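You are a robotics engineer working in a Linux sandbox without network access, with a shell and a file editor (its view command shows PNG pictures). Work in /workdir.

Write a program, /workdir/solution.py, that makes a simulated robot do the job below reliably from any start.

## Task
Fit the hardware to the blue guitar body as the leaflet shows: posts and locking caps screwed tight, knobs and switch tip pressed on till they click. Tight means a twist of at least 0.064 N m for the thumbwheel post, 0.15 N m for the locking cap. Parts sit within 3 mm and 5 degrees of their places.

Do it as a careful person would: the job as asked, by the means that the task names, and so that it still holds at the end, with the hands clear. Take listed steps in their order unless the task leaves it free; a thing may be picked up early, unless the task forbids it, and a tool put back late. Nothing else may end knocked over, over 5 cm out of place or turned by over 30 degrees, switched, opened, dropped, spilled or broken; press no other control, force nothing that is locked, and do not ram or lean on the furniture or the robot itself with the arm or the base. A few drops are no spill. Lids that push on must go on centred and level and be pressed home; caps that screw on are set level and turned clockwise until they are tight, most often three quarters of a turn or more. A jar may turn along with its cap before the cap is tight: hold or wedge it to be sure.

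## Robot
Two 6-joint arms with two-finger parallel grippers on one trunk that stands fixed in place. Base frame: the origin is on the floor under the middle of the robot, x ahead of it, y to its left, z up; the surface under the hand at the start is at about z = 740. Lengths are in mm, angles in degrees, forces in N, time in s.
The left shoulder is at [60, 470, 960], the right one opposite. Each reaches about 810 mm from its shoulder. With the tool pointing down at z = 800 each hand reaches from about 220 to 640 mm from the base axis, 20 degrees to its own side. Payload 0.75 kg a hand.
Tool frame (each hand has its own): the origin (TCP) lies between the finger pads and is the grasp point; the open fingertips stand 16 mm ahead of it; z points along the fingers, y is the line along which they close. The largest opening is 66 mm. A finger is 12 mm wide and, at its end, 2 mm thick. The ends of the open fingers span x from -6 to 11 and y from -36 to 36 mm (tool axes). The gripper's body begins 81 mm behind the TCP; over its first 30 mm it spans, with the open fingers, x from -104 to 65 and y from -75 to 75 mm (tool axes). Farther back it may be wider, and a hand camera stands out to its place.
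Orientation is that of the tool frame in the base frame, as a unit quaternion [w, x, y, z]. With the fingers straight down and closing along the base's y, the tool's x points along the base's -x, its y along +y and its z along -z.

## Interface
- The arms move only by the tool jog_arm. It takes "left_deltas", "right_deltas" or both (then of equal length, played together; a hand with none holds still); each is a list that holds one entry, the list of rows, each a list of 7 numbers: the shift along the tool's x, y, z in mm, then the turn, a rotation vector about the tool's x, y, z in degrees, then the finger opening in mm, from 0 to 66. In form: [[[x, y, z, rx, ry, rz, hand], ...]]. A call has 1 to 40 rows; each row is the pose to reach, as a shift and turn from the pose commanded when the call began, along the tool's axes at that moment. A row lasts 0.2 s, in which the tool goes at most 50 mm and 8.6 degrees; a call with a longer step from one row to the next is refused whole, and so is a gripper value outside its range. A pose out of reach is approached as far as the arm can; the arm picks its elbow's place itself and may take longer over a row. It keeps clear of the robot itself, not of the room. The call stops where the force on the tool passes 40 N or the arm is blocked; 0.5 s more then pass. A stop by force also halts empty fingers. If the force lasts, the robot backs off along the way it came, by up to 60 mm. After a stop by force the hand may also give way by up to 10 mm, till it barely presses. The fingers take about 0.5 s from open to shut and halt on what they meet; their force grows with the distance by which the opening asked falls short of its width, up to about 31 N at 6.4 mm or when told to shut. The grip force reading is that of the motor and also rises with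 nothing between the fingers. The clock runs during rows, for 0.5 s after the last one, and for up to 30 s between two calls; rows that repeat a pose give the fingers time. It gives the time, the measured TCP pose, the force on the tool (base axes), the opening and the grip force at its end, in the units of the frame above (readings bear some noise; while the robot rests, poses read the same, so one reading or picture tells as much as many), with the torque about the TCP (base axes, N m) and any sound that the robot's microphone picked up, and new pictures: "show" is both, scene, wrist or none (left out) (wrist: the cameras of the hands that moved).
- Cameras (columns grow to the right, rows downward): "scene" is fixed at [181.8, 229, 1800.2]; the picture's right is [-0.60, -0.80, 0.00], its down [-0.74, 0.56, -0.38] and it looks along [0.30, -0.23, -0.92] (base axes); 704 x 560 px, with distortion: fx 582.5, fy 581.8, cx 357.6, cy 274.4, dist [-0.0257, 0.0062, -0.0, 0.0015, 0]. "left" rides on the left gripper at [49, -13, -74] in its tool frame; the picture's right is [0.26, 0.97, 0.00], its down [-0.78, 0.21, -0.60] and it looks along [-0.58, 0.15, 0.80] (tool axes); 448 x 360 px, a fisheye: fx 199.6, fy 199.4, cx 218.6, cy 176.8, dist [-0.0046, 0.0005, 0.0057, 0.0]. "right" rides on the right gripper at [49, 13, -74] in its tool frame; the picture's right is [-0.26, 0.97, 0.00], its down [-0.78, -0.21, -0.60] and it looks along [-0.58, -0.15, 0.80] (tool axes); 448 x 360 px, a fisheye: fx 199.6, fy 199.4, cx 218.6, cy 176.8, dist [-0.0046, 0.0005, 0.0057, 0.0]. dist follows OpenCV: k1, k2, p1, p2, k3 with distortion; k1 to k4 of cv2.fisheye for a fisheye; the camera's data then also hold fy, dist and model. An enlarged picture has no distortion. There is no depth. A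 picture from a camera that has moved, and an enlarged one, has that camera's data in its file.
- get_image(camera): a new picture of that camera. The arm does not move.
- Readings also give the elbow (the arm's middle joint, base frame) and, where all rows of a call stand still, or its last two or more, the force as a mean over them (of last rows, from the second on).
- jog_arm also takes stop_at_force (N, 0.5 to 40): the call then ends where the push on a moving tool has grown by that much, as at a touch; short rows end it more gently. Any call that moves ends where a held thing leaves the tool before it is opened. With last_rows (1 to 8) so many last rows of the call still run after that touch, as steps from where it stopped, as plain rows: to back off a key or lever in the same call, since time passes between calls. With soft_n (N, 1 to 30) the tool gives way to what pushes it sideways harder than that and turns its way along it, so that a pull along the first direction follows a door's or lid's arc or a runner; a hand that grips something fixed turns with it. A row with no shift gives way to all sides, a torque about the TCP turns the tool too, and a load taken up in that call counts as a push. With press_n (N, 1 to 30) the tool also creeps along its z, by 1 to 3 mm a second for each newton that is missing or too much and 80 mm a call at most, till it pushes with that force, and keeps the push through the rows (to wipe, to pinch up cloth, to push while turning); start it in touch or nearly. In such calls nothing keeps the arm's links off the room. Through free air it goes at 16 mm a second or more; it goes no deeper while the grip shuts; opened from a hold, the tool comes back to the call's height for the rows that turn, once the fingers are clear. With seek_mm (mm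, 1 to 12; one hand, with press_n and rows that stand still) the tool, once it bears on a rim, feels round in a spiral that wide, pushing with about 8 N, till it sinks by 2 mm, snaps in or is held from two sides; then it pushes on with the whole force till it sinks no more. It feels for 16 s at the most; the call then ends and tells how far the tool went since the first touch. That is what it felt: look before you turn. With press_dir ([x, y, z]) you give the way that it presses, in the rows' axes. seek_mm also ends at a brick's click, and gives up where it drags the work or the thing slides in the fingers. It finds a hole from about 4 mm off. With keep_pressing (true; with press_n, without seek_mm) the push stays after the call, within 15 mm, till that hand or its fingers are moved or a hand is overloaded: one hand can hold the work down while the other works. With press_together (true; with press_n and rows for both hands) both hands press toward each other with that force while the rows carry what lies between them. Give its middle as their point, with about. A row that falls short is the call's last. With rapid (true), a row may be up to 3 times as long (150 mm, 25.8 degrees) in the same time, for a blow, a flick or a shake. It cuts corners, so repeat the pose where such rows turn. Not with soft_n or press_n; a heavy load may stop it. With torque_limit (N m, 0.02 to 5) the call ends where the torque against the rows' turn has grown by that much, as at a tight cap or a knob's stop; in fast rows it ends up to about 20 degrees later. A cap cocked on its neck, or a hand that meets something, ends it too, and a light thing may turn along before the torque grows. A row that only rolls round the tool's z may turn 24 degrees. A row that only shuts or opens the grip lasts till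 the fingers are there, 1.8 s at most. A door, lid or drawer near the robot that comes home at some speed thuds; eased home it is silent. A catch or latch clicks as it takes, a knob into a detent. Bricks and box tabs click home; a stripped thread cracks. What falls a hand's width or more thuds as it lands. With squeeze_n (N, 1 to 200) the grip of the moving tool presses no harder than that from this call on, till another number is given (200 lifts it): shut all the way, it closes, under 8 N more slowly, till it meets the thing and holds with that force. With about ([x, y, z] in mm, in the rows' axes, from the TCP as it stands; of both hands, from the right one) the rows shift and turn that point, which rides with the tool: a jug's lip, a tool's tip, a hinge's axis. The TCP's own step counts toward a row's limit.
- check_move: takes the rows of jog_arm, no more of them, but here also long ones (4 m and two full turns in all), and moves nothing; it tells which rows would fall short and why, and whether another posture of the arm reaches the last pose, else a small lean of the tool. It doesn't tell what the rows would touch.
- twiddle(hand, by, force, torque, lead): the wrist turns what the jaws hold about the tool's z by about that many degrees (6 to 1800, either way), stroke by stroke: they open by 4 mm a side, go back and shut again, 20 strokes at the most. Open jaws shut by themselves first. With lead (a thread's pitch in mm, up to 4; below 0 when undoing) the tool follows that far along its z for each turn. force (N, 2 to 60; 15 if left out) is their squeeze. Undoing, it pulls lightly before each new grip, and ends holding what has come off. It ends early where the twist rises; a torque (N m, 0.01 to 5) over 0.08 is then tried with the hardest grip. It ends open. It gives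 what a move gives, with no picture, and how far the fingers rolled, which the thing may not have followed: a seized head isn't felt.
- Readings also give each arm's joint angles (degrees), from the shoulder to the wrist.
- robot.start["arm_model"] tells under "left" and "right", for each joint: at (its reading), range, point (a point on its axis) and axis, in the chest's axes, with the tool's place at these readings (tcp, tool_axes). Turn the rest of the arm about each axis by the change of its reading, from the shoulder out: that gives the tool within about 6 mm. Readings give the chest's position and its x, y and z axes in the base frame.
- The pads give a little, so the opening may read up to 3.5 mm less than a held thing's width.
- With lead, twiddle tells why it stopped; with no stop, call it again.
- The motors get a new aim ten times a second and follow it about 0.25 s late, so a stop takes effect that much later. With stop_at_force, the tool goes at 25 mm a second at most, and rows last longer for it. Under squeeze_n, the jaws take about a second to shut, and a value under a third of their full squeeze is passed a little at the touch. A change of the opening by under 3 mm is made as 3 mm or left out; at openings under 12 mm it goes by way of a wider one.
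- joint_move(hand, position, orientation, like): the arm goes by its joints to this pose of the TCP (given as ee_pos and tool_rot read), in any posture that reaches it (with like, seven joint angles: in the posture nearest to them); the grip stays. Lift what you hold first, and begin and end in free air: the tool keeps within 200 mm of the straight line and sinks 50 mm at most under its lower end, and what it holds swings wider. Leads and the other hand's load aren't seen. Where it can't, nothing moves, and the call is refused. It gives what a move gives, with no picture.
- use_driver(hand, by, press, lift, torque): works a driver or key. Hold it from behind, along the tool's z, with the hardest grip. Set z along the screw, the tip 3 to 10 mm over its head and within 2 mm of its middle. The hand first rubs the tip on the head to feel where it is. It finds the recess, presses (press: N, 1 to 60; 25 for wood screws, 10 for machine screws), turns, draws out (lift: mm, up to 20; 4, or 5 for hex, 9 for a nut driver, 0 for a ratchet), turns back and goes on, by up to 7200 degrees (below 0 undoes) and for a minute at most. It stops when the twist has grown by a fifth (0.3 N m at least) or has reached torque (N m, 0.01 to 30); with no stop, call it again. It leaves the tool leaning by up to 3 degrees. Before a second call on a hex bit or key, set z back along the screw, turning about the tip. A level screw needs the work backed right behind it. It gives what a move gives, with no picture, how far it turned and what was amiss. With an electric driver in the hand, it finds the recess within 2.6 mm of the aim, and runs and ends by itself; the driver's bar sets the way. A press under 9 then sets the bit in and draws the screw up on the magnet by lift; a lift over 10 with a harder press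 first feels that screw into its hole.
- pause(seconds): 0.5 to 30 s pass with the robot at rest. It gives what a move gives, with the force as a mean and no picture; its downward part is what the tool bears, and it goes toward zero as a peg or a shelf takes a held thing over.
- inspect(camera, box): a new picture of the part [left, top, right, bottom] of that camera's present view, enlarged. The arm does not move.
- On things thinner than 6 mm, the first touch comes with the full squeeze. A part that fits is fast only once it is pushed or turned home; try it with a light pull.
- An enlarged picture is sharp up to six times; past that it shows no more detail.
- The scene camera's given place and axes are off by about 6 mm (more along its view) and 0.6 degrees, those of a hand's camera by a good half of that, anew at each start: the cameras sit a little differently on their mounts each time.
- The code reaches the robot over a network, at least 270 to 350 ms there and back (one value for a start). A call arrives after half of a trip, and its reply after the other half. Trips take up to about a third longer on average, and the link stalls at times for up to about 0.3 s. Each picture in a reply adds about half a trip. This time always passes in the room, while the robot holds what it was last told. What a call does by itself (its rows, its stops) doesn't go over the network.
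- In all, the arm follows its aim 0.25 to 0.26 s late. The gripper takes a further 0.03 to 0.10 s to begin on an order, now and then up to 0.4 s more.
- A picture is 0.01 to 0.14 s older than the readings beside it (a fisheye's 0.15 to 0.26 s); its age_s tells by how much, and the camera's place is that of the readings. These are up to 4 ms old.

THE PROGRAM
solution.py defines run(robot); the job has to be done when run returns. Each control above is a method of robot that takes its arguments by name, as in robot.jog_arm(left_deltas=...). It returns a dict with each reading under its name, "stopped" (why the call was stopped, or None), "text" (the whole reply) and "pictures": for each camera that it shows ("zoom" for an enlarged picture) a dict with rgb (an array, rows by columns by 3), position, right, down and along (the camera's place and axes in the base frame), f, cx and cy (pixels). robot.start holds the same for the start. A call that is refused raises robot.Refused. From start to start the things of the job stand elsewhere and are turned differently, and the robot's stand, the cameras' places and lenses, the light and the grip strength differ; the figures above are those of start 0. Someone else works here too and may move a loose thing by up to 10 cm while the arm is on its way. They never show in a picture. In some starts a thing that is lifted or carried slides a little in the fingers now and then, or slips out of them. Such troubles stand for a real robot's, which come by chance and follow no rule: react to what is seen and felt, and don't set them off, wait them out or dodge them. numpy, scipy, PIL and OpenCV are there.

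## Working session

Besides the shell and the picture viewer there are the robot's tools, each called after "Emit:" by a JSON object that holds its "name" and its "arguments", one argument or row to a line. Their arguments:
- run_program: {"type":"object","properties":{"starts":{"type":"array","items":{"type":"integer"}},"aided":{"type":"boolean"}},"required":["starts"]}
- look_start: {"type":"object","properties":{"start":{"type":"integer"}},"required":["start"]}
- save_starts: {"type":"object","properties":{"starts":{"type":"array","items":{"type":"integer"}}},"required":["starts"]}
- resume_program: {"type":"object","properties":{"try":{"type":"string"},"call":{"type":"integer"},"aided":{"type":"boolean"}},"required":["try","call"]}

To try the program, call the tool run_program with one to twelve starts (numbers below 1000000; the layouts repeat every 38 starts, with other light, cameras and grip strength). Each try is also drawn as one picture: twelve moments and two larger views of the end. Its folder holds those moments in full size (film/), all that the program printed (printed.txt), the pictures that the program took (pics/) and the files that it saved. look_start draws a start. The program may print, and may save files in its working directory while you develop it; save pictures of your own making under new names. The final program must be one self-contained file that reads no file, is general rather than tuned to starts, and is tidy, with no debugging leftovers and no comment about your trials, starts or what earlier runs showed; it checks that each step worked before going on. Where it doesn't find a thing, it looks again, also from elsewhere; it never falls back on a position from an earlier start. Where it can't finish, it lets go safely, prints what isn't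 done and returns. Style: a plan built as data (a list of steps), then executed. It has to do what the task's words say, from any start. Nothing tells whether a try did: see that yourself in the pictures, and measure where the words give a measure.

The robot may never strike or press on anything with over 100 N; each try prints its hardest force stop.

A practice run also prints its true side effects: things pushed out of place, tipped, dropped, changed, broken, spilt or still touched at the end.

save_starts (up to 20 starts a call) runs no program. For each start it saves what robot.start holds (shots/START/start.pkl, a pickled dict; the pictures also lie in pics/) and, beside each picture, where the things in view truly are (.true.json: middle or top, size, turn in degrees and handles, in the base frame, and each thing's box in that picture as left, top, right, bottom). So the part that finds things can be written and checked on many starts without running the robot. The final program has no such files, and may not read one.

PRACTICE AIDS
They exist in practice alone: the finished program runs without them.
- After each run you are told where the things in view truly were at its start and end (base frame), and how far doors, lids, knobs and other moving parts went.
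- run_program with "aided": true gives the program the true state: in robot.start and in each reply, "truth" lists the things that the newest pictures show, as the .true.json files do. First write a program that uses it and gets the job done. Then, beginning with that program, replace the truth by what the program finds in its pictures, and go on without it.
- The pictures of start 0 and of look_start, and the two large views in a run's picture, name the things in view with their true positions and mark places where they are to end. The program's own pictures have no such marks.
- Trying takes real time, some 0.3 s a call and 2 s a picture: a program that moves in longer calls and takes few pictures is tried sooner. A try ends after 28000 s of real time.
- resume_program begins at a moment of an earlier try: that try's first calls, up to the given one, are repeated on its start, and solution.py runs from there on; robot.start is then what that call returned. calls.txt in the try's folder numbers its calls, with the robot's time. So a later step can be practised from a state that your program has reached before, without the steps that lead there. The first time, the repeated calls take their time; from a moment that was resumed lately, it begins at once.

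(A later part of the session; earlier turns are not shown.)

Emit:
{"name": "run_program", "arguments": {
  "starts": [2,3,4,5,6,7,8,10,11,12,16,18],
  "aided": true
}}

```text
start 2: the program ran to its end; ended at 3014 s after 1426 calls; force stops 0; side effects: none; picture: runs/013_start2/film.png
truly, at the start (base frame, mm): black humbucker pickup middle [646.0, 274.0, 762.0], turned -5.0 degrees; pickup ring middle [411.0, 288.0, 752.0], turned 23.0 degrees; cream humbucker pickup middle [566.0, 159.0, 762.0], turned 14.0 degrees; pickup ring middle [472.0, 180.0, 752.0], turned -90.0 degrees; guitar bridge middle [587.0, -375.0, 755.0], turned -90.0 degrees; brass saddle middle [409.0, 187.0, 756.0], turned 155.0 degrees; brass saddle middle [630.0, 207.0, 756.0], turned 55.0 degrees; brass saddle middle [539.0, 257.0, 756.0], turned -150.0 degrees; brass saddle middle [499.0, 220.0, 756.0], turned 76.0 degrees; brass saddle middle [579.0, 219.0, 756.0], turned 149.0 degrees; brass saddle middle [654.0, 192.0, 756.0], turned 139.0 degrees; tailpiece middle [587.0, -465.0, 755.0], turned -90.0 degrees; thumbwheel post middle [677.0, -433.0, 750.0], turned 142.0 degrees; locking cap middle [550.0, -416.0, 755.0], turned -92.0 degrees; thumbwheel post middle [459.0, -458.0, 760.0], turned 32.0 degrees; locking cap middle [597.0, -549.0, 750.0], turned -142.0 degrees
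truly, at the end (base frame, mm): black humbucker pickup middle [492.0, -106.0, 790.0], turned -90.0 degrees; pickup ring middle [493.0, -193.0, 796.0], turned -90.0 degrees; cream humbucker pickup middle [493.0, -193.0, 790.0], turned 90.0 degrees; pickup ring middle [491.0, -106.0, 796.0], turned 90.0 degrees; guitar bridge middle [492.0, -61.0, 805.0], turned -90.0 degrees; brass saddle middle [518.0, -61.0, 812.0], turned -90.0 degrees; brass saddle middle [487.0, -61.0, 812.0], turned 90.0 degrees; brass saddle middle [466.0, -61.0, 812.0], turned 90.0 degrees; brass saddle middle [508.0, -61.0, 812.0], turned 90.0 degrees; brass saddle middle [497.0, -61.0, 812.0], turned 90.0 degrees; brass saddle middle [477.0, -61.0, 812.0], turned 90.0 degrees; tailpiece middle [492.0, -13.0, 801.0], turned -91.0 degrees; locking cap middle [536.0, -13.0, 814.0], turned -135.0 degrees; thumbwheel post middle [450.0, -61.0, 797.0], turned -17.0 degrees; locking cap middle [450.0, -13.0, 814.0], turned 19.0 degrees; black control knob middle [385.0, -33.0, 804.0], turned -135.0 degrees
bridge at (0, 44): it does not go in; setting it aside
saddle at (-26.25, 44): it does not go in; setting it aside

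start 3: the program ran to its end; ended at 2817 s after 1303 calls; force stops 0; side effects: none; picture: runs/013_start3/film.png
truly, at the start (base frame, mm): black humbucker pickup middle [597.0, 225.0, 762.0], turned -90.0 degrees; pickup ring middle [476.0, 203.0, 752.0], turned -102.0 degrees; cream humbucker pickup middle [689.0, 146.0, 759.0], turned -70.0 degrees; pickup ring middle [462.0, 104.0, 752.0], turned -45.0 degrees; guitar bridge middle [587.0, -425.0, 755.0], turned -90.0 degrees; brass saddle middle [552.0, 189.0, 756.0], turned 77.0 degrees; brass saddle middle [393.0, 97.0, 756.0], turned -134.0 degrees; brass saddle middle [560.0, 84.0, 756.0], turned -51.0 degrees; brass saddle middle [337.0, 229.0, 756.0], turned -55.0 degrees; brass saddle middle [403.0, 191.0, 756.0], turned -84.0 degrees; brass saddle middle [391.0, 212.0, 756.0], turned -17.0 degrees; tailpiece middle [587.0, -515.0, 755.0], turned -90.0 degrees; thumbwheel post middle [302.0, -478.0, 751.0], turned -180.0 degrees; locking cap middle [723.0, -465.0, 746.0], turned 60.0 degrees; thumbwheel post middle [498.0, -511.0, 760.0], turned 10.0 degrees; locking cap middle [394.0, -602.0, 746.0], turned -13.0 degrees
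truly, at the end (base frame, mm): black humbucker pickup middle [492.0, -157.0, 790.0], turned -89.0 degrees; pickup ring middle [492.0, -246.0, 796.0], turned -89.0 degrees; cream humbucker pickup middle [492.0, -246.0, 790.0], turned 91.0 degrees; pickup ring middle [492.0, -158.0, 796.0], turned 91.0 degrees; guitar bridge middle [491.0, -114.0, 805.0], turned -89.0 degrees; brass saddle middle [465.0, -114.0, 812.0], turned -89.0 degrees; brass saddle middle [518.0, -114.0, 812.0], turned 90.0 degrees; tailpiece middle [490.0, -65.0, 801.0], turned -90.0 degrees; thumbwheel post middle [448.0, -114.0, 797.0], turned -130.0 degrees; locking cap middle [448.0, -66.0, 814.0], turned 23.0 degrees; thumbwheel post middle [534.0, -113.0, 797.0], turned -92.0 degrees; locking cap middle [534.0, -65.0, 814.0], turned -118.0 degrees; black control knob middle [399.0, -141.0, 804.0], turned 145.0 degrees; black control knob middle [383.0, -87.0, 804.0], turned -121.0 degrees; black control knob middle [398.0, -31.0, 804.0], turned -174.0 degrees; amber switch tip middle [571.0, -301.0, 807.0], turned -139.0 degrees
thumbwheel post at (43, 44): it does not go in; setting it aside
thumbwheel post at (-43, 44): the fingers did not get hold of it; looking again
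tailpiece at (0, 92): it is not on its place; looking again
locking cap at (43, 92): it is not where it was; looking again

start 4: the program ran to its end; ended at 2573 s after 1089 calls; force stops 0; side effects: none; picture: runs/013_start4/film.png
truly, at the start (base frame, mm): black humbucker pickup middle [618.0, 381.0, 762.0], turned -29.0 degrees; pickup ring middle [740.0, 350.0, 749.0], turned -97.0 degrees; cream humbucker pickup middle [686.0, 268.0, 762.0], turned -164.0 degrees; pickup ring middle [546.0, 259.0, 752.0], turned -128.0 degrees; guitar bridge middle [673.0, -276.0, 755.0], turned 80.0 degrees; brass saddle middle [443.0, 269.0, 756.0], turned 18.0 degrees; brass saddle middle [396.0, 254.0, 756.0], turned -100.0 degrees; brass saddle middle [499.0, 364.0, 756.0], turned 48.0 degrees; brass saddle middle [390.0, 303.0, 756.0], turned -168.0 degrees; brass saddle middle [674.0, 353.0, 756.0], turned 103.0 degrees; brass saddle middle [460.0, 389.0, 756.0], turned -66.0 degrees; tailpiece middle [690.0, -379.0, 755.0], turned 22.0 degrees; thumbwheel post middle [623.0, -370.0, 760.0], turned 96.0 degrees; locking cap middle [722.0, -224.0, 750.0], turned 18.0 degrees; thumbwheel post middle [440.0, -284.0, 760.0], turned 94.0 degrees; locking cap middle [358.0, -399.0, 750.0], turned 88.0 degrees
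truly, at the end (base frame, mm): black humbucker pickup middle [540.0, -5.0, 790.0], turned -89.0 degrees; pickup ring middle [542.0, -92.0, 796.0], turned -89.0 degrees; cream humbucker pickup middle [541.0, -92.0, 790.0], turned 91.0 degrees; pickup ring middle [541.0, -5.0, 796.0], turned -89.0 degrees; guitar bridge middle [673.0, -275.0, 755.0], turned 80.0 degrees; brass saddle middle [443.0, 270.0, 756.0], turned 18.0 degrees; brass saddle middle [396.0, 255.0, 756.0], turned -100.0 degrees; brass saddle middle [499.0, 365.0, 756.0], turned 48.0 degrees; brass saddle middle [390.0, 304.0, 756.0], turned -168.0 degrees; brass saddle middle [674.0, 354.0, 756.0], turned 103.0 degrees; brass saddle middle [459.0, 390.0, 756.0], turned -66.0 degrees; tailpiece middle [539.0, 87.0, 801.0], turned -89.0 degrees; thumbwheel post middle [496.0, 39.0, 797.0], turned -118.0 degrees; locking cap middle [496.0, 87.0, 814.0], turned -11.0 degrees; thumbwheel post middle [582.0, 40.0, 797.0], turned -149.0 degrees; locking cap middle [582.0, 88.0, 814.0], turned -175.0 degrees
FAILED 6 no bridge is to be seen
tailpiece at (0, 92): no grasp takes the tailpiece to its place; looking again
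locking cap at (43, 92): the fingers did not get hold of it; looking again
locking cap at (43, 92): the fingers did not get hold of it; looking again
locking cap at (-43, 92): it is not where it was; looking again
locking cap at (-43, 92): no grasp takes the locking cap to its place; looking again
locking cap at (-43, 92): it cannot be put on as it is held; setting it aside
locking cap at (-43, 92): it is not on its place; looking again

start 5: the program ran to its end; ended at 2416 s after 1008 calls; force stops 0; side effects: none; picture: runs/013_start5/film.png
truly, at the start (base frame, mm): black humbucker pickup middle [644.0, 370.0, 762.0], turned -84.0 degrees; pickup ring middle [483.0, 393.0, 752.0], turned 168.0 degrees; cream humbucker pickup middle [689.0, 267.0, 758.0], turned -141.0 degrees; pickup ring middle [472.0, 280.0, 752.0], turned -90.0 degrees; guitar bridge middle [569.0, -246.0, 755.0], turned 86.0 degrees; brass saddle middle [597.0, 323.0, 756.0], turned -177.0 degrees; brass saddle middle [629.0, 316.0, 756.0], turned 43.0 degrees; brass saddle middle [334.0, 393.0, 756.0], turned 92.0 degrees; brass saddle middle [476.0, 325.0, 756.0], turned -18.0 degrees; brass saddle middle [572.0, 329.0, 756.0], turned 53.0 degrees; brass saddle middle [342.0, 369.0, 756.0], turned 49.0 degrees; tailpiece middle [610.0, -376.0, 755.0], turned 141.0 degrees; thumbwheel post middle [415.0, -266.0, 760.0], turned -45.0 degrees; locking cap middle [676.0, -219.0, 746.0], turned 121.0 degrees; thumbwheel post middle [512.0, -352.0, 760.0], turned 30.0 degrees; locking cap middle [462.0, -382.0, 755.0], turned -156.0 degrees
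truly, at the end (base frame, mm): black humbucker pickup middle [491.0, -5.0, 790.0], turned -90.0 degrees; pickup ring middle [492.0, -93.0, 796.0], turned -90.0 degrees; cream humbucker pickup middle [492.0, -93.0, 790.0], turned -90.0 degrees; pickup ring middle [491.0, -5.0, 796.0], turned 90.0 degrees; guitar bridge middle [492.0, 39.0, 805.0], turned 90.0 degrees; brass saddle middle [497.0, 39.0, 812.0], turned -90.0 degrees; brass saddle middle [486.0, 39.0, 812.0], turned 90.0 degrees; brass saddle middle [465.0, 39.0, 812.0], turned -90.0 degrees; brass saddle middle [507.0, 39.0, 812.0], turned -90.0 degrees; brass saddle middle [518.0, 39.0, 812.0], turned -90.0 degrees; brass saddle middle [476.0, 39.0, 812.0], turned -90.0 degrees; tailpiece middle [492.0, 87.0, 801.0], turned -90.0 degrees; thumbwheel post middle [535.0, 39.0, 797.0], turned -106.0 degrees; locking cap middle [534.0, 87.0, 814.0], turned -175.0 degrees; thumbwheel post middle [449.0, 39.0, 797.0], turned -131.0 degrees; locking cap middle [448.0, 87.0, 814.0], turned -36.0 degrees

start 6: the program ran to its end; ended at 2499 s after 1026 calls; force stops 1, the hardest at 40 N; side effects: none; picture: runs/013_start6/film.png
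truly, at the start (base frame, mm): black humbucker pickup middle [616.0, 250.0, 762.0], turned -128.0 degrees; pickup ring middle [509.0, 247.0, 752.0], turned -46.0 degrees; cream humbucker pickup middle [620.0, 110.0, 762.0], turned -93.0 degrees; pickup ring middle [519.0, 104.0, 752.0], turned -94.0 degrees; guitar bridge middle [593.0, -491.0, 755.0], turned 38.0 degrees; brass saddle middle [703.0, 177.0, 756.0], turned -179.0 degrees; brass saddle middle [576.0, 192.0, 756.0], turned -47.0 degrees; brass saddle middle [417.0, 179.0, 756.0], turned -90.0 degrees; brass saddle middle [450.0, 156.0, 756.0], turned -166.0 degrees; brass saddle middle [704.0, 229.0, 756.0], turned 80.0 degrees; brass saddle middle [509.0, 167.0, 756.0], turned 21.0 degrees; tailpiece middle [697.0, -507.0, 755.0], turned 135.0 degrees; thumbwheel post middle [423.0, -470.0, 760.0], turned 31.0 degrees; locking cap middle [706.0, -431.0, 755.0], turned 166.0 degrees; thumbwheel post middle [418.0, -518.0, 760.0], turned 65.0 degrees; locking cap middle [502.0, -573.0, 755.0], turned -145.0 degrees
truly, at the end (base frame, mm): black humbucker pickup middle [511.0, 126.0, 769.0], turned -104.0 degrees; pickup ring middle [542.0, -244.0, 796.0], turned -90.0 degrees; cream humbucker pickup middle [542.0, -243.0, 790.0], turned -90.0 degrees; pickup ring middle [519.0, 104.0, 752.0], turned -94.0 degrees; guitar bridge middle [593.0, -491.0, 755.0], turned 38.0 degrees; brass saddle middle [703.0, 177.0, 756.0], turned -179.0 degrees; brass saddle middle [576.0, 192.0, 756.0], turned -47.0 degrees; brass saddle middle [417.0, 179.0, 756.0], turned -90.0 degrees; brass saddle middle [450.0, 156.0, 756.0], turned -166.0 degrees; brass saddle middle [704.0, 229.0, 756.0], turned 80.0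 degrees; brass saddle middle [509.0, 167.0, 756.0], turned 21.0 degrees; tailpiece middle [541.0, -64.0, 801.0], turned 89.0 degrees; thumbwheel post middle [584.0, -112.0, 797.0], turned -95.0 degrees; locking cap middle [584.0, -64.0, 814.0], turned 164.0 degrees; thumbwheel post middle [498.0, -112.0, 797.0], turned 156.0 degrees; locking cap middle [498.0, -64.0, 814.0], turned 107.0 degrees
black pickup at (0, 0): it slipped out of the fingers; looking again
black pickup at (0, 0): it is not where it was; looking again
black pickup at (0, 0): it is not where it was; looking again
black pickup at (0, 0): it is not where it was; looking again
FAILED 0 no black pickup is to be seen
pickup ring at (0, -88): it is not where it was; looking again
bridge at (0, 44): no grasp takes the bridge to its place; looking again
FAILED 6 no bridge is to be seen
tailpiece at (0, 92): it is not where it was; looking again
knob at (-108, 72): it is not where it was; looking again

start 7: the program ran to its end; ended at 3476 s after 2078 calls; force stops 1, the hardest at 40 N; side effects: none; picture: runs/013_start7/film.png
truly, at the start (base frame, mm): black humbucker pickup middle [597.0, 375.0, 762.0], turned -90.0 degrees; pickup ring middle [472.0, 375.0, 752.0], turned -90.0 degrees; cream humbucker pickup middle [661.0, 270.0, 762.0], turned -152.0 degrees; pickup ring middle [450.0, 276.0, 752.0], turned 19.0 degrees; guitar bridge middle [676.0, -276.0, 753.0], turned 47.0 degrees; brass saddle middle [688.0, 341.0, 747.0], turned -4.0 degrees; brass saddle middle [519.0, 232.0, 756.0], turned -115.0 degrees; brass saddle middle [547.0, 319.0, 756.0], turned 160.0 degrees; brass saddle middle [521.0, 323.0, 756.0], turned -85.0 degrees; brass saddle middle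 [408.0, 348.0, 756.0], turned -62.0 degrees; brass saddle middle [337.0, 265.0, 756.0], turned -31.0 degrees; tailpiece middle [515.0, -348.0, 755.0], turned 7.0 degrees; thumbwheel post middle [355.0, -366.0, 760.0], turned -34.0 degrees; locking cap middle [555.0, -257.0, 755.0], turned -47.0 degrees; thumbwheel post middle [578.0, -319.0, 760.0], turned -27.0 degrees; locking cap middle [618.0, -422.0, 755.0], turned 127.0 degrees
truly, at the end (base frame, mm): black humbucker pickup middle [485.0, 1.0, 790.0], turned -88.0 degrees; pickup ring middle [490.0, -86.0, 796.0], turned -88.0 degrees; cream humbucker pickup middle [489.0, -87.0, 790.0], turned 93.0 degrees; pickup ring middle [485.0, 2.0, 796.0], turned 92.0 degrees; guitar bridge middle [677.0, -274.0, 752.0], turned 46.0 degrees; brass saddle middle [688.0, 341.0, 747.0], turned -4.0 degrees; brass saddle middle [518.0, 234.0, 756.0], turned -115.0 degrees; brass saddle middle [546.0, 321.0, 756.0], turned 160.0 degrees; brass saddle middle [520.0, 325.0, 756.0], turned -85.0 degrees; brass saddle middle [407.0, 350.0, 756.0], turned -62.0 degrees; brass saddle middle [336.0, 267.0, 756.0], turned -30.0 degrees; tailpiece middle [491.0, 78.0, 802.0], turned 63.0 degrees; thumbwheel post middle [408.0, -245.0, 759.0], turned -133.0 degrees; locking cap middle [554.0, -255.0, 755.0], turned -47.0 degrees; thumbwheel post middle [526.0, 47.0, 797.0], turned -165.0 degrees; locking cap middle [617.0, -420.0, 755.0], turned 127.0 degrees
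thumbwheel post at (43, 44): the fingers did not get hold of it; looking again
thumbwheel post at (43, 44): the fingers did not get hold of it; looking again
thumbwheel post at (43, 44): the fingers did not get hold of it; looking again
thumbwheel post at (43, 44): the fingers did not get hold of it; looking again
thumbwheel post at (43, 44): it does not go in; setting it aside
thumbwheel post at (43, 44): the fingers did not get hold of it; looking again
thumbwheel post at (43, 44): it does not go in; setting it aside
thumbwheel post at (43, 44): it is not where it was; looking again
FAILED 4 10 attempts were not enough
thumbwheel post at (-43, 44): it does not go in; setting it aside
thumbwheel post at (-43, 44): it does not go in; setting it aside
thumbwheel post at (-43, 44): it does not go in; setting it aside
thumbwheel post at (-43, 44): it does not go in; setting it aside
thumbwheel post at (-43, 44): it does not go in; setting it aside
thumbwheel post at (-43, 44): it does not go in; setting it aside
thumbwheel post at (-43, 44): it does not go in; setting it aside
thumbwheel post at (-43, 44): it does not go in; setting it aside
FAILED 5 10 attempts were not enough
tailpiece at (0, 92): it does not go in; setting it aside
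tailpiece at (0, 92): it does not go in; setting it aside
tailpiece at (0, 92): it does not go in; setting it aside
tailpiece at (0, 92): it does not go in; setting it aside
tailpiece at (0, 92): there is no place to set it down; looking again
FAILED 13 no tailpiece is to be seen
knob at (-92, 18): it does not go in; setting it aside
ut
    part = self.advance(part, step)
  File "solution.py", line 2185, in advance
    if Rec.t > LIMIT: raise RuntimeError('late')
                      ^^^^^^^^^^^^^^^^^^^^^^^^^^
RuntimeError: late

start 8: the program ran to its end; ended at 1994 s after 851 calls; force stops 3, the hardest at 40 N; side effects: none; picture: runs/013_start8/film.png
truly, at the start (base frame, mm): black humbucker pickup middle [570.0, 280.0, 762.0], turned -116.0 degrees; pickup ring middle [438.0, 274.0, 752.0], turned 167.0 degrees; cream humbucker pickup middle [587.0, 133.0, 762.0], turned 70.0 degrees; pickup ring middle [422.0, 180.0, 752.0], turned -90.0 degrees; guitar bridge middle [570.0, -421.0, 755.0], turned 79.0 degrees; brass saddle middle [282.0, 250.0, 756.0], turned -92.0 degrees; brass saddle middle [370.0, 247.0, 756.0], turned -50.0 degrees; brass saddle middle [284.0, 299.0, 756.0], turned -166.0 degrees; brass saddle middle [394.0, 140.0, 756.0], turned -12.0 degrees; brass saddle middle [546.0, 221.0, 756.0], turned -78.0 degrees; brass saddle middle [359.0, 212.0, 756.0], turned 146.0 degrees; tailpiece middle [537.0, -465.0, 755.0], turned -90.0 degrees; thumbwheel post middle [319.0, -348.0, 760.0], turned -14.0 degrees; locking cap middle [280.0, -399.0, 755.0], turned 47.0 degrees; thumbwheel post middle [689.0, -313.0, 751.0], turned 36.0 degrees; locking cap middle [460.0, -484.0, 755.0], turned -172.0 degrees
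truly, at the end (base frame, mm): black humbucker pickup middle [441.0, -106.0, 790.0], turned 90.0 degrees; pickup ring middle [441.0, -195.0, 796.0], turned 90.0 degrees; cream humbucker pickup middle [441.0, -195.0, 790.0], turned 90.0 degrees; pickup ring middle [441.0, -106.0, 796.0], turned 89.0 degrees; guitar bridge middle [516.0, -404.0, 755.0], turned 79.0 degrees; brass saddle middle [282.0, 250.0, 756.0], turned -92.0 degrees; brass saddle middle [370.0, 247.0, 756.0], turned -50.0 degrees; brass saddle middle [284.0, 299.0, 756.0], turned -166.0 degrees; brass saddle middle [394.0, 140.0, 756.0], turned -12.0 degrees; brass saddle middle [546.0, 221.0, 756.0], turned -78.0 degrees; brass saddle middle [359.0, 212.0, 756.0], turned 146.0 degrees; tailpiece middle [441.0, -15.0, 801.0], turned 89.0 degrees; thumbwheel post middle [484.0, -63.0, 797.0], turned -62.0 degrees; locking cap middle [484.0, -15.0, 814.0], turned -110.0 degrees; thumbwheel post middle [727.0, -308.0, 750.0], turned -142.0 degrees; locking cap middle [398.0, -15.0, 814.0], turned 110.0 degrees
thumbwheel post at (-43, 44): the fingers did not get hold of it; looking again
thumbwheel post at (-43, 44): no grasp takes the thumbwheel post to its place; looking again
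thumbwheel post at (-43, 44): no grasp takes the thumbwheel post to its place; looking again
thumbwheel post at (-43, 44): no grasp takes the thumbwheel post to its place; looking again
thumbwheel post at (-43, 44): no grasp takes the thumbwheel post to its place; looking again
thumbwheel post at (-43, 44): no grasp takes the thumbwheel post to its place; looking again
thumbwheel post at (-43, 44): no grasp takes the thumbwheel post to its place; looking again
FAILED 5 no thumbwheel post is to be seen

start 10: the program ran to its end; ended at 2550 s after 1076 calls; force stops 1, the hardest at 40 N; side effects: none; picture: runs/013_start10/film.png
truly, at the start (base frame, mm): black humbucker pickup middle [607.0, 286.0, 762.0], turned 175.0 degrees; pickup ring middle [472.0, 325.0, 752.0], turned -90.0 degrees; cream humbucker pickup middle [690.0, 212.0, 759.0], turned 135.0 degrees; pickup ring middle [498.0, 229.0, 752.0], turned -157.0 degrees; guitar bridge middle [308.0, -377.0, 750.0], turned -175.0 degrees; brass saddle middle [422.0, 187.0, 756.0], turned -10.0 degrees; brass saddle middle [536.0, 301.0, 756.0], turned 172.0 degrees; brass saddle middle [409.0, 335.0, 756.0], turned -86.0 degrees; brass saddle middle [335.0, 323.0, 756.0], turned -66.0 degrees; brass saddle middle [564.0, 269.0, 756.0], turned 3.0 degrees; brass saddle middle [559.0, 227.0, 756.0], turned -115.0 degrees; tailpiece middle [587.0, -415.0, 755.0], turned -90.0 degrees; thumbwheel post middle [609.0, -342.0, 760.0], turned 46.0 degrees; locking cap middle [650.0, -303.0, 755.0], turned -15.0 degrees; thumbwheel post middle [500.0, -363.0, 759.0], turned 24.0 degrees; locking cap middle [528.0, -501.0, 746.0], turned 81.0 degrees
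truly, at the end (base frame, mm): black humbucker pickup middle [492.0, -56.0, 790.0], turned 90.0 degrees; pickup ring middle [472.0, 325.0, 752.0], turned -90.0 degrees; cream humbucker pickup middle [470.0, -117.0, 806.0], turned 66.0 degrees; pickup ring middle [492.0, -56.0, 796.0], turned 90.0 degrees; guitar bridge middle [311.0, -377.0, 746.0], turned -177.0 degrees; brass saddle middle [422.0, 187.0, 756.0], turned -10.0 degrees; brass saddle middle [536.0, 301.0, 756.0], turned 172.0 degrees; brass saddle middle [409.0, 335.0, 756.0], turned -86.0 degrees; brass saddle middle [335.0, 323.0, 756.0], turned -66.0 degrees; brass saddle middle [564.0, 269.0, 756.0], turned 3.0 degrees; brass saddle middle [559.0, 227.0, 756.0], turned -115.0 degrees; tailpiece middle [492.0, 36.0, 801.0], turned -90.0 degrees; thumbwheel post middle [534.0, -13.0, 797.0], turned -106.0 degrees; locking cap middle [534.0, 35.0, 814.0], turned -18.0 degrees; thumbwheel post middle [448.0, -13.0, 797.0], turned -80.0 degrees; locking cap middle [448.0, 35.0, 814.0], turned 3.0 degrees
cream pickup at (0, -88): it is not where it was; looking again
FAILED 1 no cream pickup is to be seen
FAILED 6 no bridge is to be seen
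locking cap at (-43, 92): the fingers did not get hold of it; looking again

start 11: the program ran to its end; ended at 2792 s after 1167 calls; force stops 0; side effects: none; picture: runs/013_start11/film.png
truly, at the start (base frame, mm): black humbucker pickup middle [681.0, 399.0, 759.0], turned -119.0 degrees; pickup ring middle [436.0, 397.0, 752.0], turned 47.0 degrees; cream humbucker pickup middle [613.0, 306.0, 762.0], turned -65.0 degrees; pickup ring middle [452.0, 256.0, 752.0], turned -8.0 degrees; guitar bridge middle [587.0, -275.0, 755.0], turned -90.0 degrees; brass saddle middle [529.0, 323.0, 756.0], turned -172.0 degrees; brass saddle middle [338.0, 392.0, 756.0], turned 92.0 degrees; brass saddle middle [381.0, 281.0, 756.0], turned 27.0 degrees; brass saddle middle [499.0, 238.0, 756.0], turned -18.0 degrees; brass saddle middle [404.0, 313.0, 756.0], turned -66.0 degrees; brass saddle middle [345.0, 285.0, 756.0], turned -81.0 degrees; tailpiece middle [329.0, -356.0, 755.0], turned -16.0 degrees; thumbwheel post middle [689.0, -253.0, 751.0], turned -86.0 degrees; locking cap middle [702.0, -378.0, 746.0], turned -80.0 degrees; thumbwheel post middle [476.0, -369.0, 760.0], turned -19.0 degrees; locking cap middle [542.0, -470.0, 746.0], turned 42.0 degrees
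truly, at the end (base frame, mm): black humbucker pickup middle [490.0, -4.0, 790.0], turned -90.0 degrees; pickup ring middle [491.0, -4.0, 796.0], turned -90.0 degrees; cream humbucker pickup middle [491.0, -92.0, 790.0], turned -90.0 degrees; pickup ring middle [491.0, -91.0, 796.0], turned 90.0 degrees; guitar bridge middle [490.0, 40.0, 805.0], turned -90.0 degrees; brass saddle middle [506.0, 40.0, 812.0], turned 90.0 degrees; brass saddle middle [464.0, 39.0, 812.0], turned -91.0 degrees; brass saddle middle [474.0, 40.0, 812.0], turned -89.0 degrees; brass saddle middle [517.0, 40.0, 812.0], turned -90.0 degrees; brass saddle middle [495.0, 40.0, 812.0], turned 90.0 degrees; brass saddle middle [485.0, 40.0, 812.0], turned 90.0 degrees; tailpiece middle [491.0, 88.0, 801.0], turned 90.0 degrees; thumbwheel post middle [533.0, 40.0, 797.0], turned -133.0 degrees; locking cap middle [533.0, 88.0, 814.0], turned -136.0 degrees; thumbwheel post middle [447.0, 39.0, 797.0], turned -88.0 degrees; locking cap middle [447.0, 87.0, 814.0], turned 9.0 degrees
pickup ring at (0, 0): it is not where it was; looking again
thumbwheel post at (43, 44): it is not on its place; looking again

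start 12: the program ran to its end; ended at 3540 s after 1784 calls; force stops 1, the hardest at 40 N; side effects: none; picture: runs/013_start12/film.png
truly, at the start (base frame, mm): black humbucker pickup middle [611.0, 361.0, 762.0], turned 3.0 degrees; pickup ring middle [512.0, 357.0, 752.0], turned 90.0 degrees; cream humbucker pickup middle [716.0, 245.0, 762.0], turned -107.0 degrees; pickup ring middle [587.0, 243.0, 752.0], turned -72.0 degrees; guitar bridge middle [739.0, -306.0, 751.0], turned -150.0 degrees; brass saddle middle [459.0, 308.0, 756.0], turned 26.0 degrees; brass saddle middle [440.0, 259.0, 756.0], turned 38.0 degrees; brass saddle middle [540.0, 399.0, 756.0], turned 50.0 degrees; brass saddle middle [499.0, 232.0, 756.0], turned -118.0 degrees; brass saddle middle [723.0, 338.0, 747.0], turned 83.0 degrees; brass saddle middle [573.0, 317.0, 756.0], turned -170.0 degrees; tailpiece middle [637.0, -365.0, 755.0], turned -90.0 degrees; thumbwheel post middle [383.0, -379.0, 760.0], turned 75.0 degrees; locking cap middle [511.0, -280.0, 755.0], turned -99.0 degrees; thumbwheel post middle [549.0, -322.0, 760.0], turned -12.0 degrees; locking cap middle [589.0, -398.0, 755.0], turned -2.0 degrees
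truly, at the end (base frame, mm): black humbucker pickup middle [559.0, -22.0, 790.0], turned 91.0 degrees; pickup ring middle [560.0, -109.0, 796.0], turned -89.0 degrees; cream humbucker pickup middle [560.0, -110.0, 790.0], turned 91.0 degrees; pickup ring middle [559.0, -22.0, 796.0], turned -89.0 degrees; guitar bridge middle [743.0, -305.0, 746.0], turned -155.0 degrees; brass saddle middle [459.0, 308.0, 756.0], turned 26.0 degrees; brass saddle middle [440.0, 259.0, 756.0], turned 38.0 degrees; brass saddle middle [540.0, 399.0, 756.0], turned 50.0 degrees; brass saddle middle [499.0, 232.0, 756.0], turned -118.0 degrees; brass saddle middle [723.0, 338.0, 747.0], turned 83.0 degrees; brass saddle middle [573.0, 317.0, 756.0], turned -170.0 degrees; tailpiece middle [558.0, 69.0, 801.0], turned 91.0 degrees; thumbwheel post middle [516.0, 21.0, 797.0], turned -151.0 degrees; locking cap middle [602.0, 70.0, 814.0], turned -121.0 degrees; thumbwheel post middle [602.0, 22.0, 797.0], turned 70.0 degrees; locking cap middle [516.0, 69.0, 814.0], turned 43.0 degrees
thumbwheel post at (-43, 44): the fingers did not get hold of it; looking again
thumbwheel post at (-43, 44): the fingers did not get hold of it; looking again
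FAILED 5 no thumbwheel post is to be seen
locking cap at (43, 92): it does not go in; setting it aside
locking cap at (43, 92): it does not go in; setting it aside
locking cap at (43, 92): the fingers did not get hold of it; looking again
locking cap at (-43, 92): the fingers did not get hold of it; looking again
FAILED 15 no locking cap is to be seen
knob at (-92, 18): it is not on its place; looking again
knob at (-92, 18): it does not go in; setting it aside
knob at (-92, 18): it does not go in; setting it aside
knob at (-92, 18): it does not go in; setting it aside
ut
    part = self.advance(part, step)
  File "solution.py", line 2185, in advance
    if Rec.t > LIMIT: raise RuntimeError('late')
                      ^^^^^^^^^^^^^^^^^^^^^^^^^^
RuntimeError: late

start 16: the program ran to its end; ended at 2447 s after 1040 calls; force stops 0; side effects: none; picture: runs/013_start16/film.png
truly, at the start (base frame, mm): black humbucker pickup middle [637.0, 383.0, 762.0], turned -81.0 degrees; pickup ring middle [472.0, 375.0, 752.0], turned -90.0 degrees; cream humbucker pickup middle [645.0, 266.0, 762.0], turned -167.0 degrees; pickup ring middle [470.0, 309.0, 752.0], turned -99.0 degrees; guitar bridge middle [664.0, -293.0, 755.0], turned 123.0 degrees; brass saddle middle [336.0, 293.0, 756.0], turned -74.0 degrees; brass saddle middle [600.0, 331.0, 756.0], turned 94.0 degrees; brass saddle middle [482.0, 251.0, 756.0], turned -152.0 degrees; brass saddle middle [406.0, 361.0, 756.0], turned 78.0 degrees; brass saddle middle [348.0, 360.0, 756.0], turned 153.0 degrees; brass saddle middle [334.0, 267.0, 756.0], turned -75.0 degrees; tailpiece middle [587.0, -365.0, 755.0], turned -90.0 degrees; thumbwheel post middle [533.0, -318.0, 760.0],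 turned 28.0 degrees; locking cap middle [444.0, -346.0, 755.0], turned 92.0 degrees; thumbwheel post middle [336.0, -271.0, 760.0], turned 60.0 degrees; locking cap middle [618.0, -413.0, 755.0], turned 49.0 degrees
truly, at the end (base frame, mm): black humbucker pickup middle [489.0, -3.0, 790.0], turned -89.0 degrees; pickup ring middle [490.0, -89.0, 796.0], turned -89.0 degrees; cream humbucker pickup middle [490.0, -90.0, 790.0], turned -89.0 degrees; pickup ring middle [489.0, -4.0, 796.0], turned 91.0 degrees; guitar bridge middle [488.0, 41.0, 805.0], turned 91.0 degrees; brass saddle middle [493.0, 42.0, 812.0], turned 91.0 degrees; brass saddle middle [483.0, 41.0, 812.0], turned 91.0 degrees; brass saddle middle [515.0, 42.0, 812.0], turned 91.0 degrees; brass saddle middle [472.0, 41.0, 812.0], turned -89.0 degrees; brass saddle middle [461.0, 41.0, 812.0], turned 91.0 degrees; brass saddle middle [504.0, 42.0, 812.0], turned 90.0 degrees; tailpiece middle [488.0, 90.0, 801.0], turned 90.0 degrees; thumbwheel post middle [531.0, 42.0, 797.0], turned -138.0 degrees; locking cap middle [530.0, 90.0, 814.0], turned -17.0 degrees; thumbwheel post middle [445.0, 41.0, 797.0], turned 168.0 degrees; locking cap middle [444.0, 89.0, 814.0], turned 121.0 degrees
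tailpiece at (0, 92): it is not where it was; looking again
locking cap at (-43, 92): the fingers did not get hold of it; looking again

start 18: the program ran to its end; ended at 2580 s after 1278 calls; force stops 3, the hardest at 40 N; side effects: none; picture: runs/013_start18/film.png
truly, at the start (base frame, mm): black humbucker pickup middle [627.0, 312.0, 759.0], turned -162.0 degrees; pickup ring middle [444.0, 396.0, 752.0], turned 16.0 degrees; cream humbucker pickup middle [525.0, 240.0, 762.0], turned 97.0 degrees; pickup ring middle [390.0, 260.0, 752.0], turned -180.0 degrees; guitar bridge middle [581.0, -265.0, 755.0], turned 70.0 degrees; brass saddle middle [291.0, 326.0, 756.0], turned 161.0 degrees; brass saddle middle [522.0, 322.0, 756.0], turned 119.0 degrees; brass saddle middle [371.0, 380.0, 756.0], turned 61.0 degrees; brass saddle middle [290.0, 237.0, 756.0], turned 3.0 degrees; brass saddle middle [339.0, 246.0, 756.0], turned 80.0 degrees; brass saddle middle [607.0, 381.0, 756.0], turned 3.0 degrees; tailpiece middle [607.0, -357.0, 755.0], turned -165.0 degrees; thumbwheel post middle [510.0, -353.0, 760.0], turned 100.0 degrees; locking cap middle [279.0, -336.0, 755.0], turned -79.0 degrees; thumbwheel post middle [448.0, -310.0, 760.0], turned -122.0 degrees; locking cap middle [300.0, -420.0, 755.0], turned -62.0 degrees
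truly, at the end (base frame, mm): black humbucker pickup middle [447.0, -3.0, 799.0], turned -89.0 degrees; pickup ring middle [444.0, 396.0, 752.0], turned 16.0 degrees; cream humbucker pickup middle [515.0, 272.0, 768.0], turned -126.0 degrees; pickup ring middle [390.0, 260.0, 752.0], turned -180.0 degrees; guitar bridge middle [581.0, -265.0, 755.0], turned 70.0 degrees; brass saddle middle [291.0, 326.0, 756.0], turned 161.0 degrees; brass saddle middle [522.0, 322.0, 756.0], turned 119.0 degrees; brass saddle middle [371.0, 380.0, 756.0], turned 61.0 degrees; brass saddle middle [290.0, 237.0, 756.0], turned 3.0 degrees; brass saddle middle [339.0, 246.0, 756.0], turned 80.0 degrees; brass saddle middle [607.0, 381.0, 756.0], turned 3.0 degrees; tailpiece middle [438.0, 89.0, 801.0], turned 91.0 degrees; thumbwheel post middle [407.0, -196.0, 760.0], turned -86.0 degrees; locking cap middle [481.0, 90.0, 814.0], turned 74.0 degrees; thumbwheel post middle [446.0, -310.0, 760.0], turned -180.0 degrees; locking cap middle [395.0, 88.0, 814.0], turned 102.0 degrees
black pickup at (0, 0): it is not where it was; looking again
black pickup at (0, 0): it is not on its place; looking again
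FAILED 0 no black pickup is to be seen
cream pickup at (0, -88): it slipped out of the fingers; looking again
FAILED 1 no cream pickup is to be seen
thumbwheel post at (43, 44): no grasp takes the thumbwheel post to its place; looking again
thumbwheel post at (43, 44): it is not where it was; looking again
thumbwheel post at (43, 44): no grasp takes the thumbwheel post to its place; looking again
thumbwheel post at (43, 44): it does not go in; setting it aside
thumbwheel post at (43, 44): it slipped out of the fingers; looking again
thumbwheel post at (43, 44): no grasp takes the thumbwheel post to its place; looking again
thumbwheel post at (43, 44): no grasp takes the thumbwheel post to its place; looking again
thumbwheel post at (43, 44): no grasp takes the thumbwheel post to its place; looking again
thumbwheel post at (43, 44): no grasp takes the thumbwheel post to its place; looking again
thumbwheel post at (43, 44): it is not where it was; looking again
FAILED 4 10 attempts were not enough
thumbwheel post at (-43, 44): it is not where it was; looking again
thumbwheel post at (-43, 44): no grasp takes the thumbwheel post to its place; looking again
thumbwheel post at (-43, 44): no grasp takes the thumbwheel post to its place; looking again
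thumbwheel post at (-43, 44): no grasp takes the thumbwheel post to its place; looking again
thumbwheel post at (-43, 44): no grasp takes the thumbwheel post to its place; looking again
thumbwheel post at (-43, 44): no grasp takes the thumbwheel post to its place; looking again
thumbwheel post at (-43, 44): no grasp takes the thumbwheel post to its place; looking again
thumbwheel post at (-43, 44): no grasp takes the thumbwheel post to its place; looking again
thumbwheel post at (-43, 44): no grasp takes the thumbwheel post to its place; looking again
thumbwheel post at (-43, 44): no grasp takes the thumbwheel post to its place; looking again
FAILED 5 10 attempts were not enough
locking cap at (43, 92): the fingers did not get hold of it; looking again
locking cap at (-43, 92): it does not go in; setting it aside
knob at (-92, 18): it is not on its place; looking again
knob at (-108, 72): it is not on its place; looking again
```

```bash
cd /workdir; for s in 2 3 4 5 6 7 8 10 11 12 16 18; do echo "== $s $(grep -h 'STEP 0 ' runs/013_start$s/dev.txt | sed 's/.*known//') $(grep -h DONE runs/013_start$s/dev.txt | awk '{printf "%s:%s ",$4,$5}') $(grep -h 'END cpu' runs/013_start$s/dev.txt)"; done; grep -h "STOPPED" runs/013_*/dev.txt | grep -v torque | cut -c1-220
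```

```text
== 2  bcckkkpppprrsssssst 0:85 1:76 2:76 3:86 4:387 5:219 6:161 7:97 8:118 9:139 10:87 11:95 12:292 13:86 14:287 15:261 16:50 17:55 18:54 19:158  [1426 3014] END cpu 97.473895003
== 3  bcckkkpppprrsssssstt 0:91 1:95 2:103 3:73 4:463 5:332 6:35 7:92 8:93 9:78 10:88 11:81 12:110 13:87 14:300 15:224 16:50 17:88 18:67 19:119  [1303 2816] END cpu 81.750169895
== 4  cckkkpppprrssssssttt 0:53 1:90 2:62 3:77 4:311 5:316 13:138 14:386 15:428 16:58 17:71 18:113 19:58  [1089 2573] END cpu 120.87847438899999
== 5  bcckkkpppprrsssssstt 0:50 1:97 2:53 3:71 4:444 5:283 6:51 7:54 8:49 9:54 10:62 11:49 12:46 13:81 14:280 15:226 16:67 17:90 18:114 19:48  [1008 2416] END cpu 75.81467546
== 6  cckkkppprrssssssttt 1:90 3:107 4:273 5:225 13:71 14:299 15:224 16:66 17:92 18:56 19:50  [1026 2499] END cpu 173.983961941
== 7  bcckkkpppprrsssssstt 0:49 1:80 2:55 3:77 say('DONE',:k,  [2078 3476] END cpu 155.043445752
== 8  bcckkkppprrsssssstt 0:91 1:83 2:77 3:81 4:286 13:50 14:273 15:245 16:58 17:46 18:84 19:52  [851 1994] END cpu 108.606176909
== 10  cckkkpppprrsssssstt 0:78 2:106 4:324 5:323 13:54 14:324 15:282 16:69 17:62 18:68 19:48  [1076 2550] END cpu 134.14679697000003
== 11  bcckkkpppprrsssssstt 0:57 1:85 2:66 3:75 4:671 5:260 6:123 7:53 8:57 9:47 10:67 11:49 12:46 13:94 14:307 15:273 16:99 17:78 18:73 19:77  [1167 2791] END cpu 74.52407745999999
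== 12  cckkkpppprrssssssttt 0:60 1:93 2:82 3:84 4:336 13:105 14:839 say('DONE',:k,  [1784 3539] END cpu 184.775437034
== 16  bcckkkpppprrsssssstt 0:54 1:112 2:55 3:78 4:300 5:255 6:112 7:60 8:50 9:113 10:46 11:48 12:56 13:96 14:265 15:262 16:79 17:70 18:73 19:109  [1040 2447] END cpu 73.757193631
== 18  bcckkkpppprrssssstt 13:95 14:267 15:434 16:108 17:78 18:157 19:57  [1278 2580] END cpu 201.749996371
[269 585] STOPPED stopped in row 13 (right hand): the force on the tool passed its limit at 40 N (the readings are from after the stop); the commanded pose is now the measured one
[271 589] STOPPED stopped in row 9 (right hand): the arm was blocked (hand on something outside); the commanded pose is now the measured one
[273 592] STOPPED stopped in row 9 (right hand): the arm was blocked (hand on something outside); the commanded pose is now the measured one
[687 1625] STOPPED stopped in row 15 (right hand): the arm was blocked; the commanded pose is now the measured one
[689 1629] STOPPED stopped in row 10 (right hand): the arm was blocked (hand on something outside); the commanded pose is now the measured one
[691 1633] STOPPED stopped in row 12 (right hand): the arm was blocked (hand on something outside); the commanded pose is now the measured one
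[378 928] STOPPED stopped in row 1 (left hand): the held thing left the tool; the commanded pose is now the measured one
[381 934] STOPPED stopped in row 6 (left hand): the force on the tool passed its limit at 40 N (the readings are from after the stop); the commanded pose is now the measured one
[420 1080] STOPPED stopped in row 21 (left hand): the held thing left the tool; the commanded pose is now the measured one
[1063 2234] STOPPED stopped in row 18 (left hand): the held thing left the tool; the commanded pose is now the measured one
[1284 2760] STOPPED stopped in row 14 (right hand): the arm was blocked; the commanded pose is now the measured one
[1286 2763] STOPPED stopped in row 7 (right hand): the arm was blocked; the commanded pose is now the measured one
[1288 2767] STOPPED stopped in row 10 (right hand): the arm was blocked (hand on something outside); the commanded pose is now the measured one
[1374 2940] STOPPED stopped in row 7 (right hand): the arm was blocked (hand on something outside); the commanded pose is now the measured one
[1376 2943] STOPPED stopped in row 8 (right hand): the arm was blocked (hand on something outside); the commanded pose is now the measured one
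[1378 2947] STOPPED stopped in row 9 (right hand): the arm was blocked (hand on something outside); the commanded pose is now the measured one
[275 615] STOPPED stopped in row 9 (right hand): the force on the tool passed its limit at 40 N (the readings are from after the stop); the commanded pose is now the measured one
[277 618] STOPPED stopped in row 6 (right hand): the force on the tool passed its limit at 40 N (the readings are from after the stop); the commanded pose is now the measured one
[279 622] STOPPED stopped in row 10 (right hand): the force on the tool passed its limit at 40 N (the readings are from after the stop); the commanded pose is now the measured one
[296 655] STOPPED stopped in row 5 (left hand): the held thing left the tool; the commanded pose is now the measured one
[360 779] STOPPED stopped in row 7 (right hand): the arm was blocked; the commanded pose is now the measured one
[362 782] STOPPED stopped in row 7 (right hand): the arm was blocked (hand on something outside); the commanded pose is now the measured one
[364 786] STOPPED stopped in row 9 (right hand): the arm was blocked (hand on something outside); the commanded pose is now the measured one
[366 789] STOPPED stopped in row 6 (right hand): the arm was blocked (hand on something outside); the commanded pose is now the measured one
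[368 792] STOPPED stopped in row 7 (right hand): the arm was blocked; the commanded pose is now the measured one
[370 795] STOPPED stopped in row 8 (right hand): the arm was blocked (hand on something outside); the commanded pose is now the measured one
[604 1202] STOPPED stopped in row 6 (right hand): the held thing left the tool; the commanded pose is now the measured one
[807 1682] STOPPED stopped in row 17 (left hand): the held thing left the tool; the commanded pose is now the measured one
[517 1184] STOPPED stopped in row 23 (right hand): the held thing left the tool; the commanded pose is now the measured one
[113 253] STOPPED stopped in row 8 (left hand): the held thing left the tool; the commanded pose is now the measured one
[255 563] STOPPED stopped in row 10 (right hand): the force on the tool passed its limit at 40 N (the readings are from after the stop); the commanded pose is now the measured one
[665 1615] STOPPED stopped in row 9 (right hand): the arm was blocked (hand on something outside); the commanded pose is now the measured one
[667 1618] STOPPED stopped in row 8 (right hand): the arm was blocked (hand on something outside); the commanded pose is now the measured one
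[669 1622] STOPPED stopped in row 10 (right hand): the arm was blocked (hand on something outside); the commanded pose is now the measured one
[671 1625] STOPPED stopped in row 6 (right hand): the arm was blocked (hand on something outside); the commanded pose is now the measured one
[673 1629] STOPPED stopped in row 8 (right hand): the arm was blocked (hand on something outside); the commanded pose is now the measured one
[675 1633] STOPPED stopped in row 9 (right hand): the arm was blocked (hand on something outside); the commanded pose is now the measured one
[282 677] STOPPED stopped in row 11 (left hand): the held thing left the tool; the commanded pose is now the measured one
[306 724] STOPPED stopped in row 3 (left hand): the held thing left the tool; the commanded pose is now the measured one
[329 779] STOPPED stopped in row 5 (left hand): the held thing left the tool; the commanded pose is now the measured one
[1953 3296] STOPPED stopped in row 6 (right hand): the force on the tool passed its limit at 40 N (the readings are from after the stop); the commanded pose is now the measured one
[1955 3299] STOPPED stopped in row 7 (right hand): the arm was blocked; the commanded pose is now the measured one
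[1957 3302] STOPPED stopped in row 8 (right hand): the arm was blocked (hand on something outside); the commanded pose is now the measured one
[499 1134] STOPPED stopped in row 10 (right hand): the force on the tool passed its limit at 40 N (the readings are from after the stop); the commanded pose is now the measured one
[501 1137] STOPPED stopped in row 5 (right hand): the force on the tool passed its limit at 40 N (the readings are from after the stop); the commanded pose is now the measured one
[503 1141] STOPPED stopped in row 8 (right hand): the force on the tool passed its limit at 40 N (the readings are from after the stop); the commanded pose is now the measured one
```

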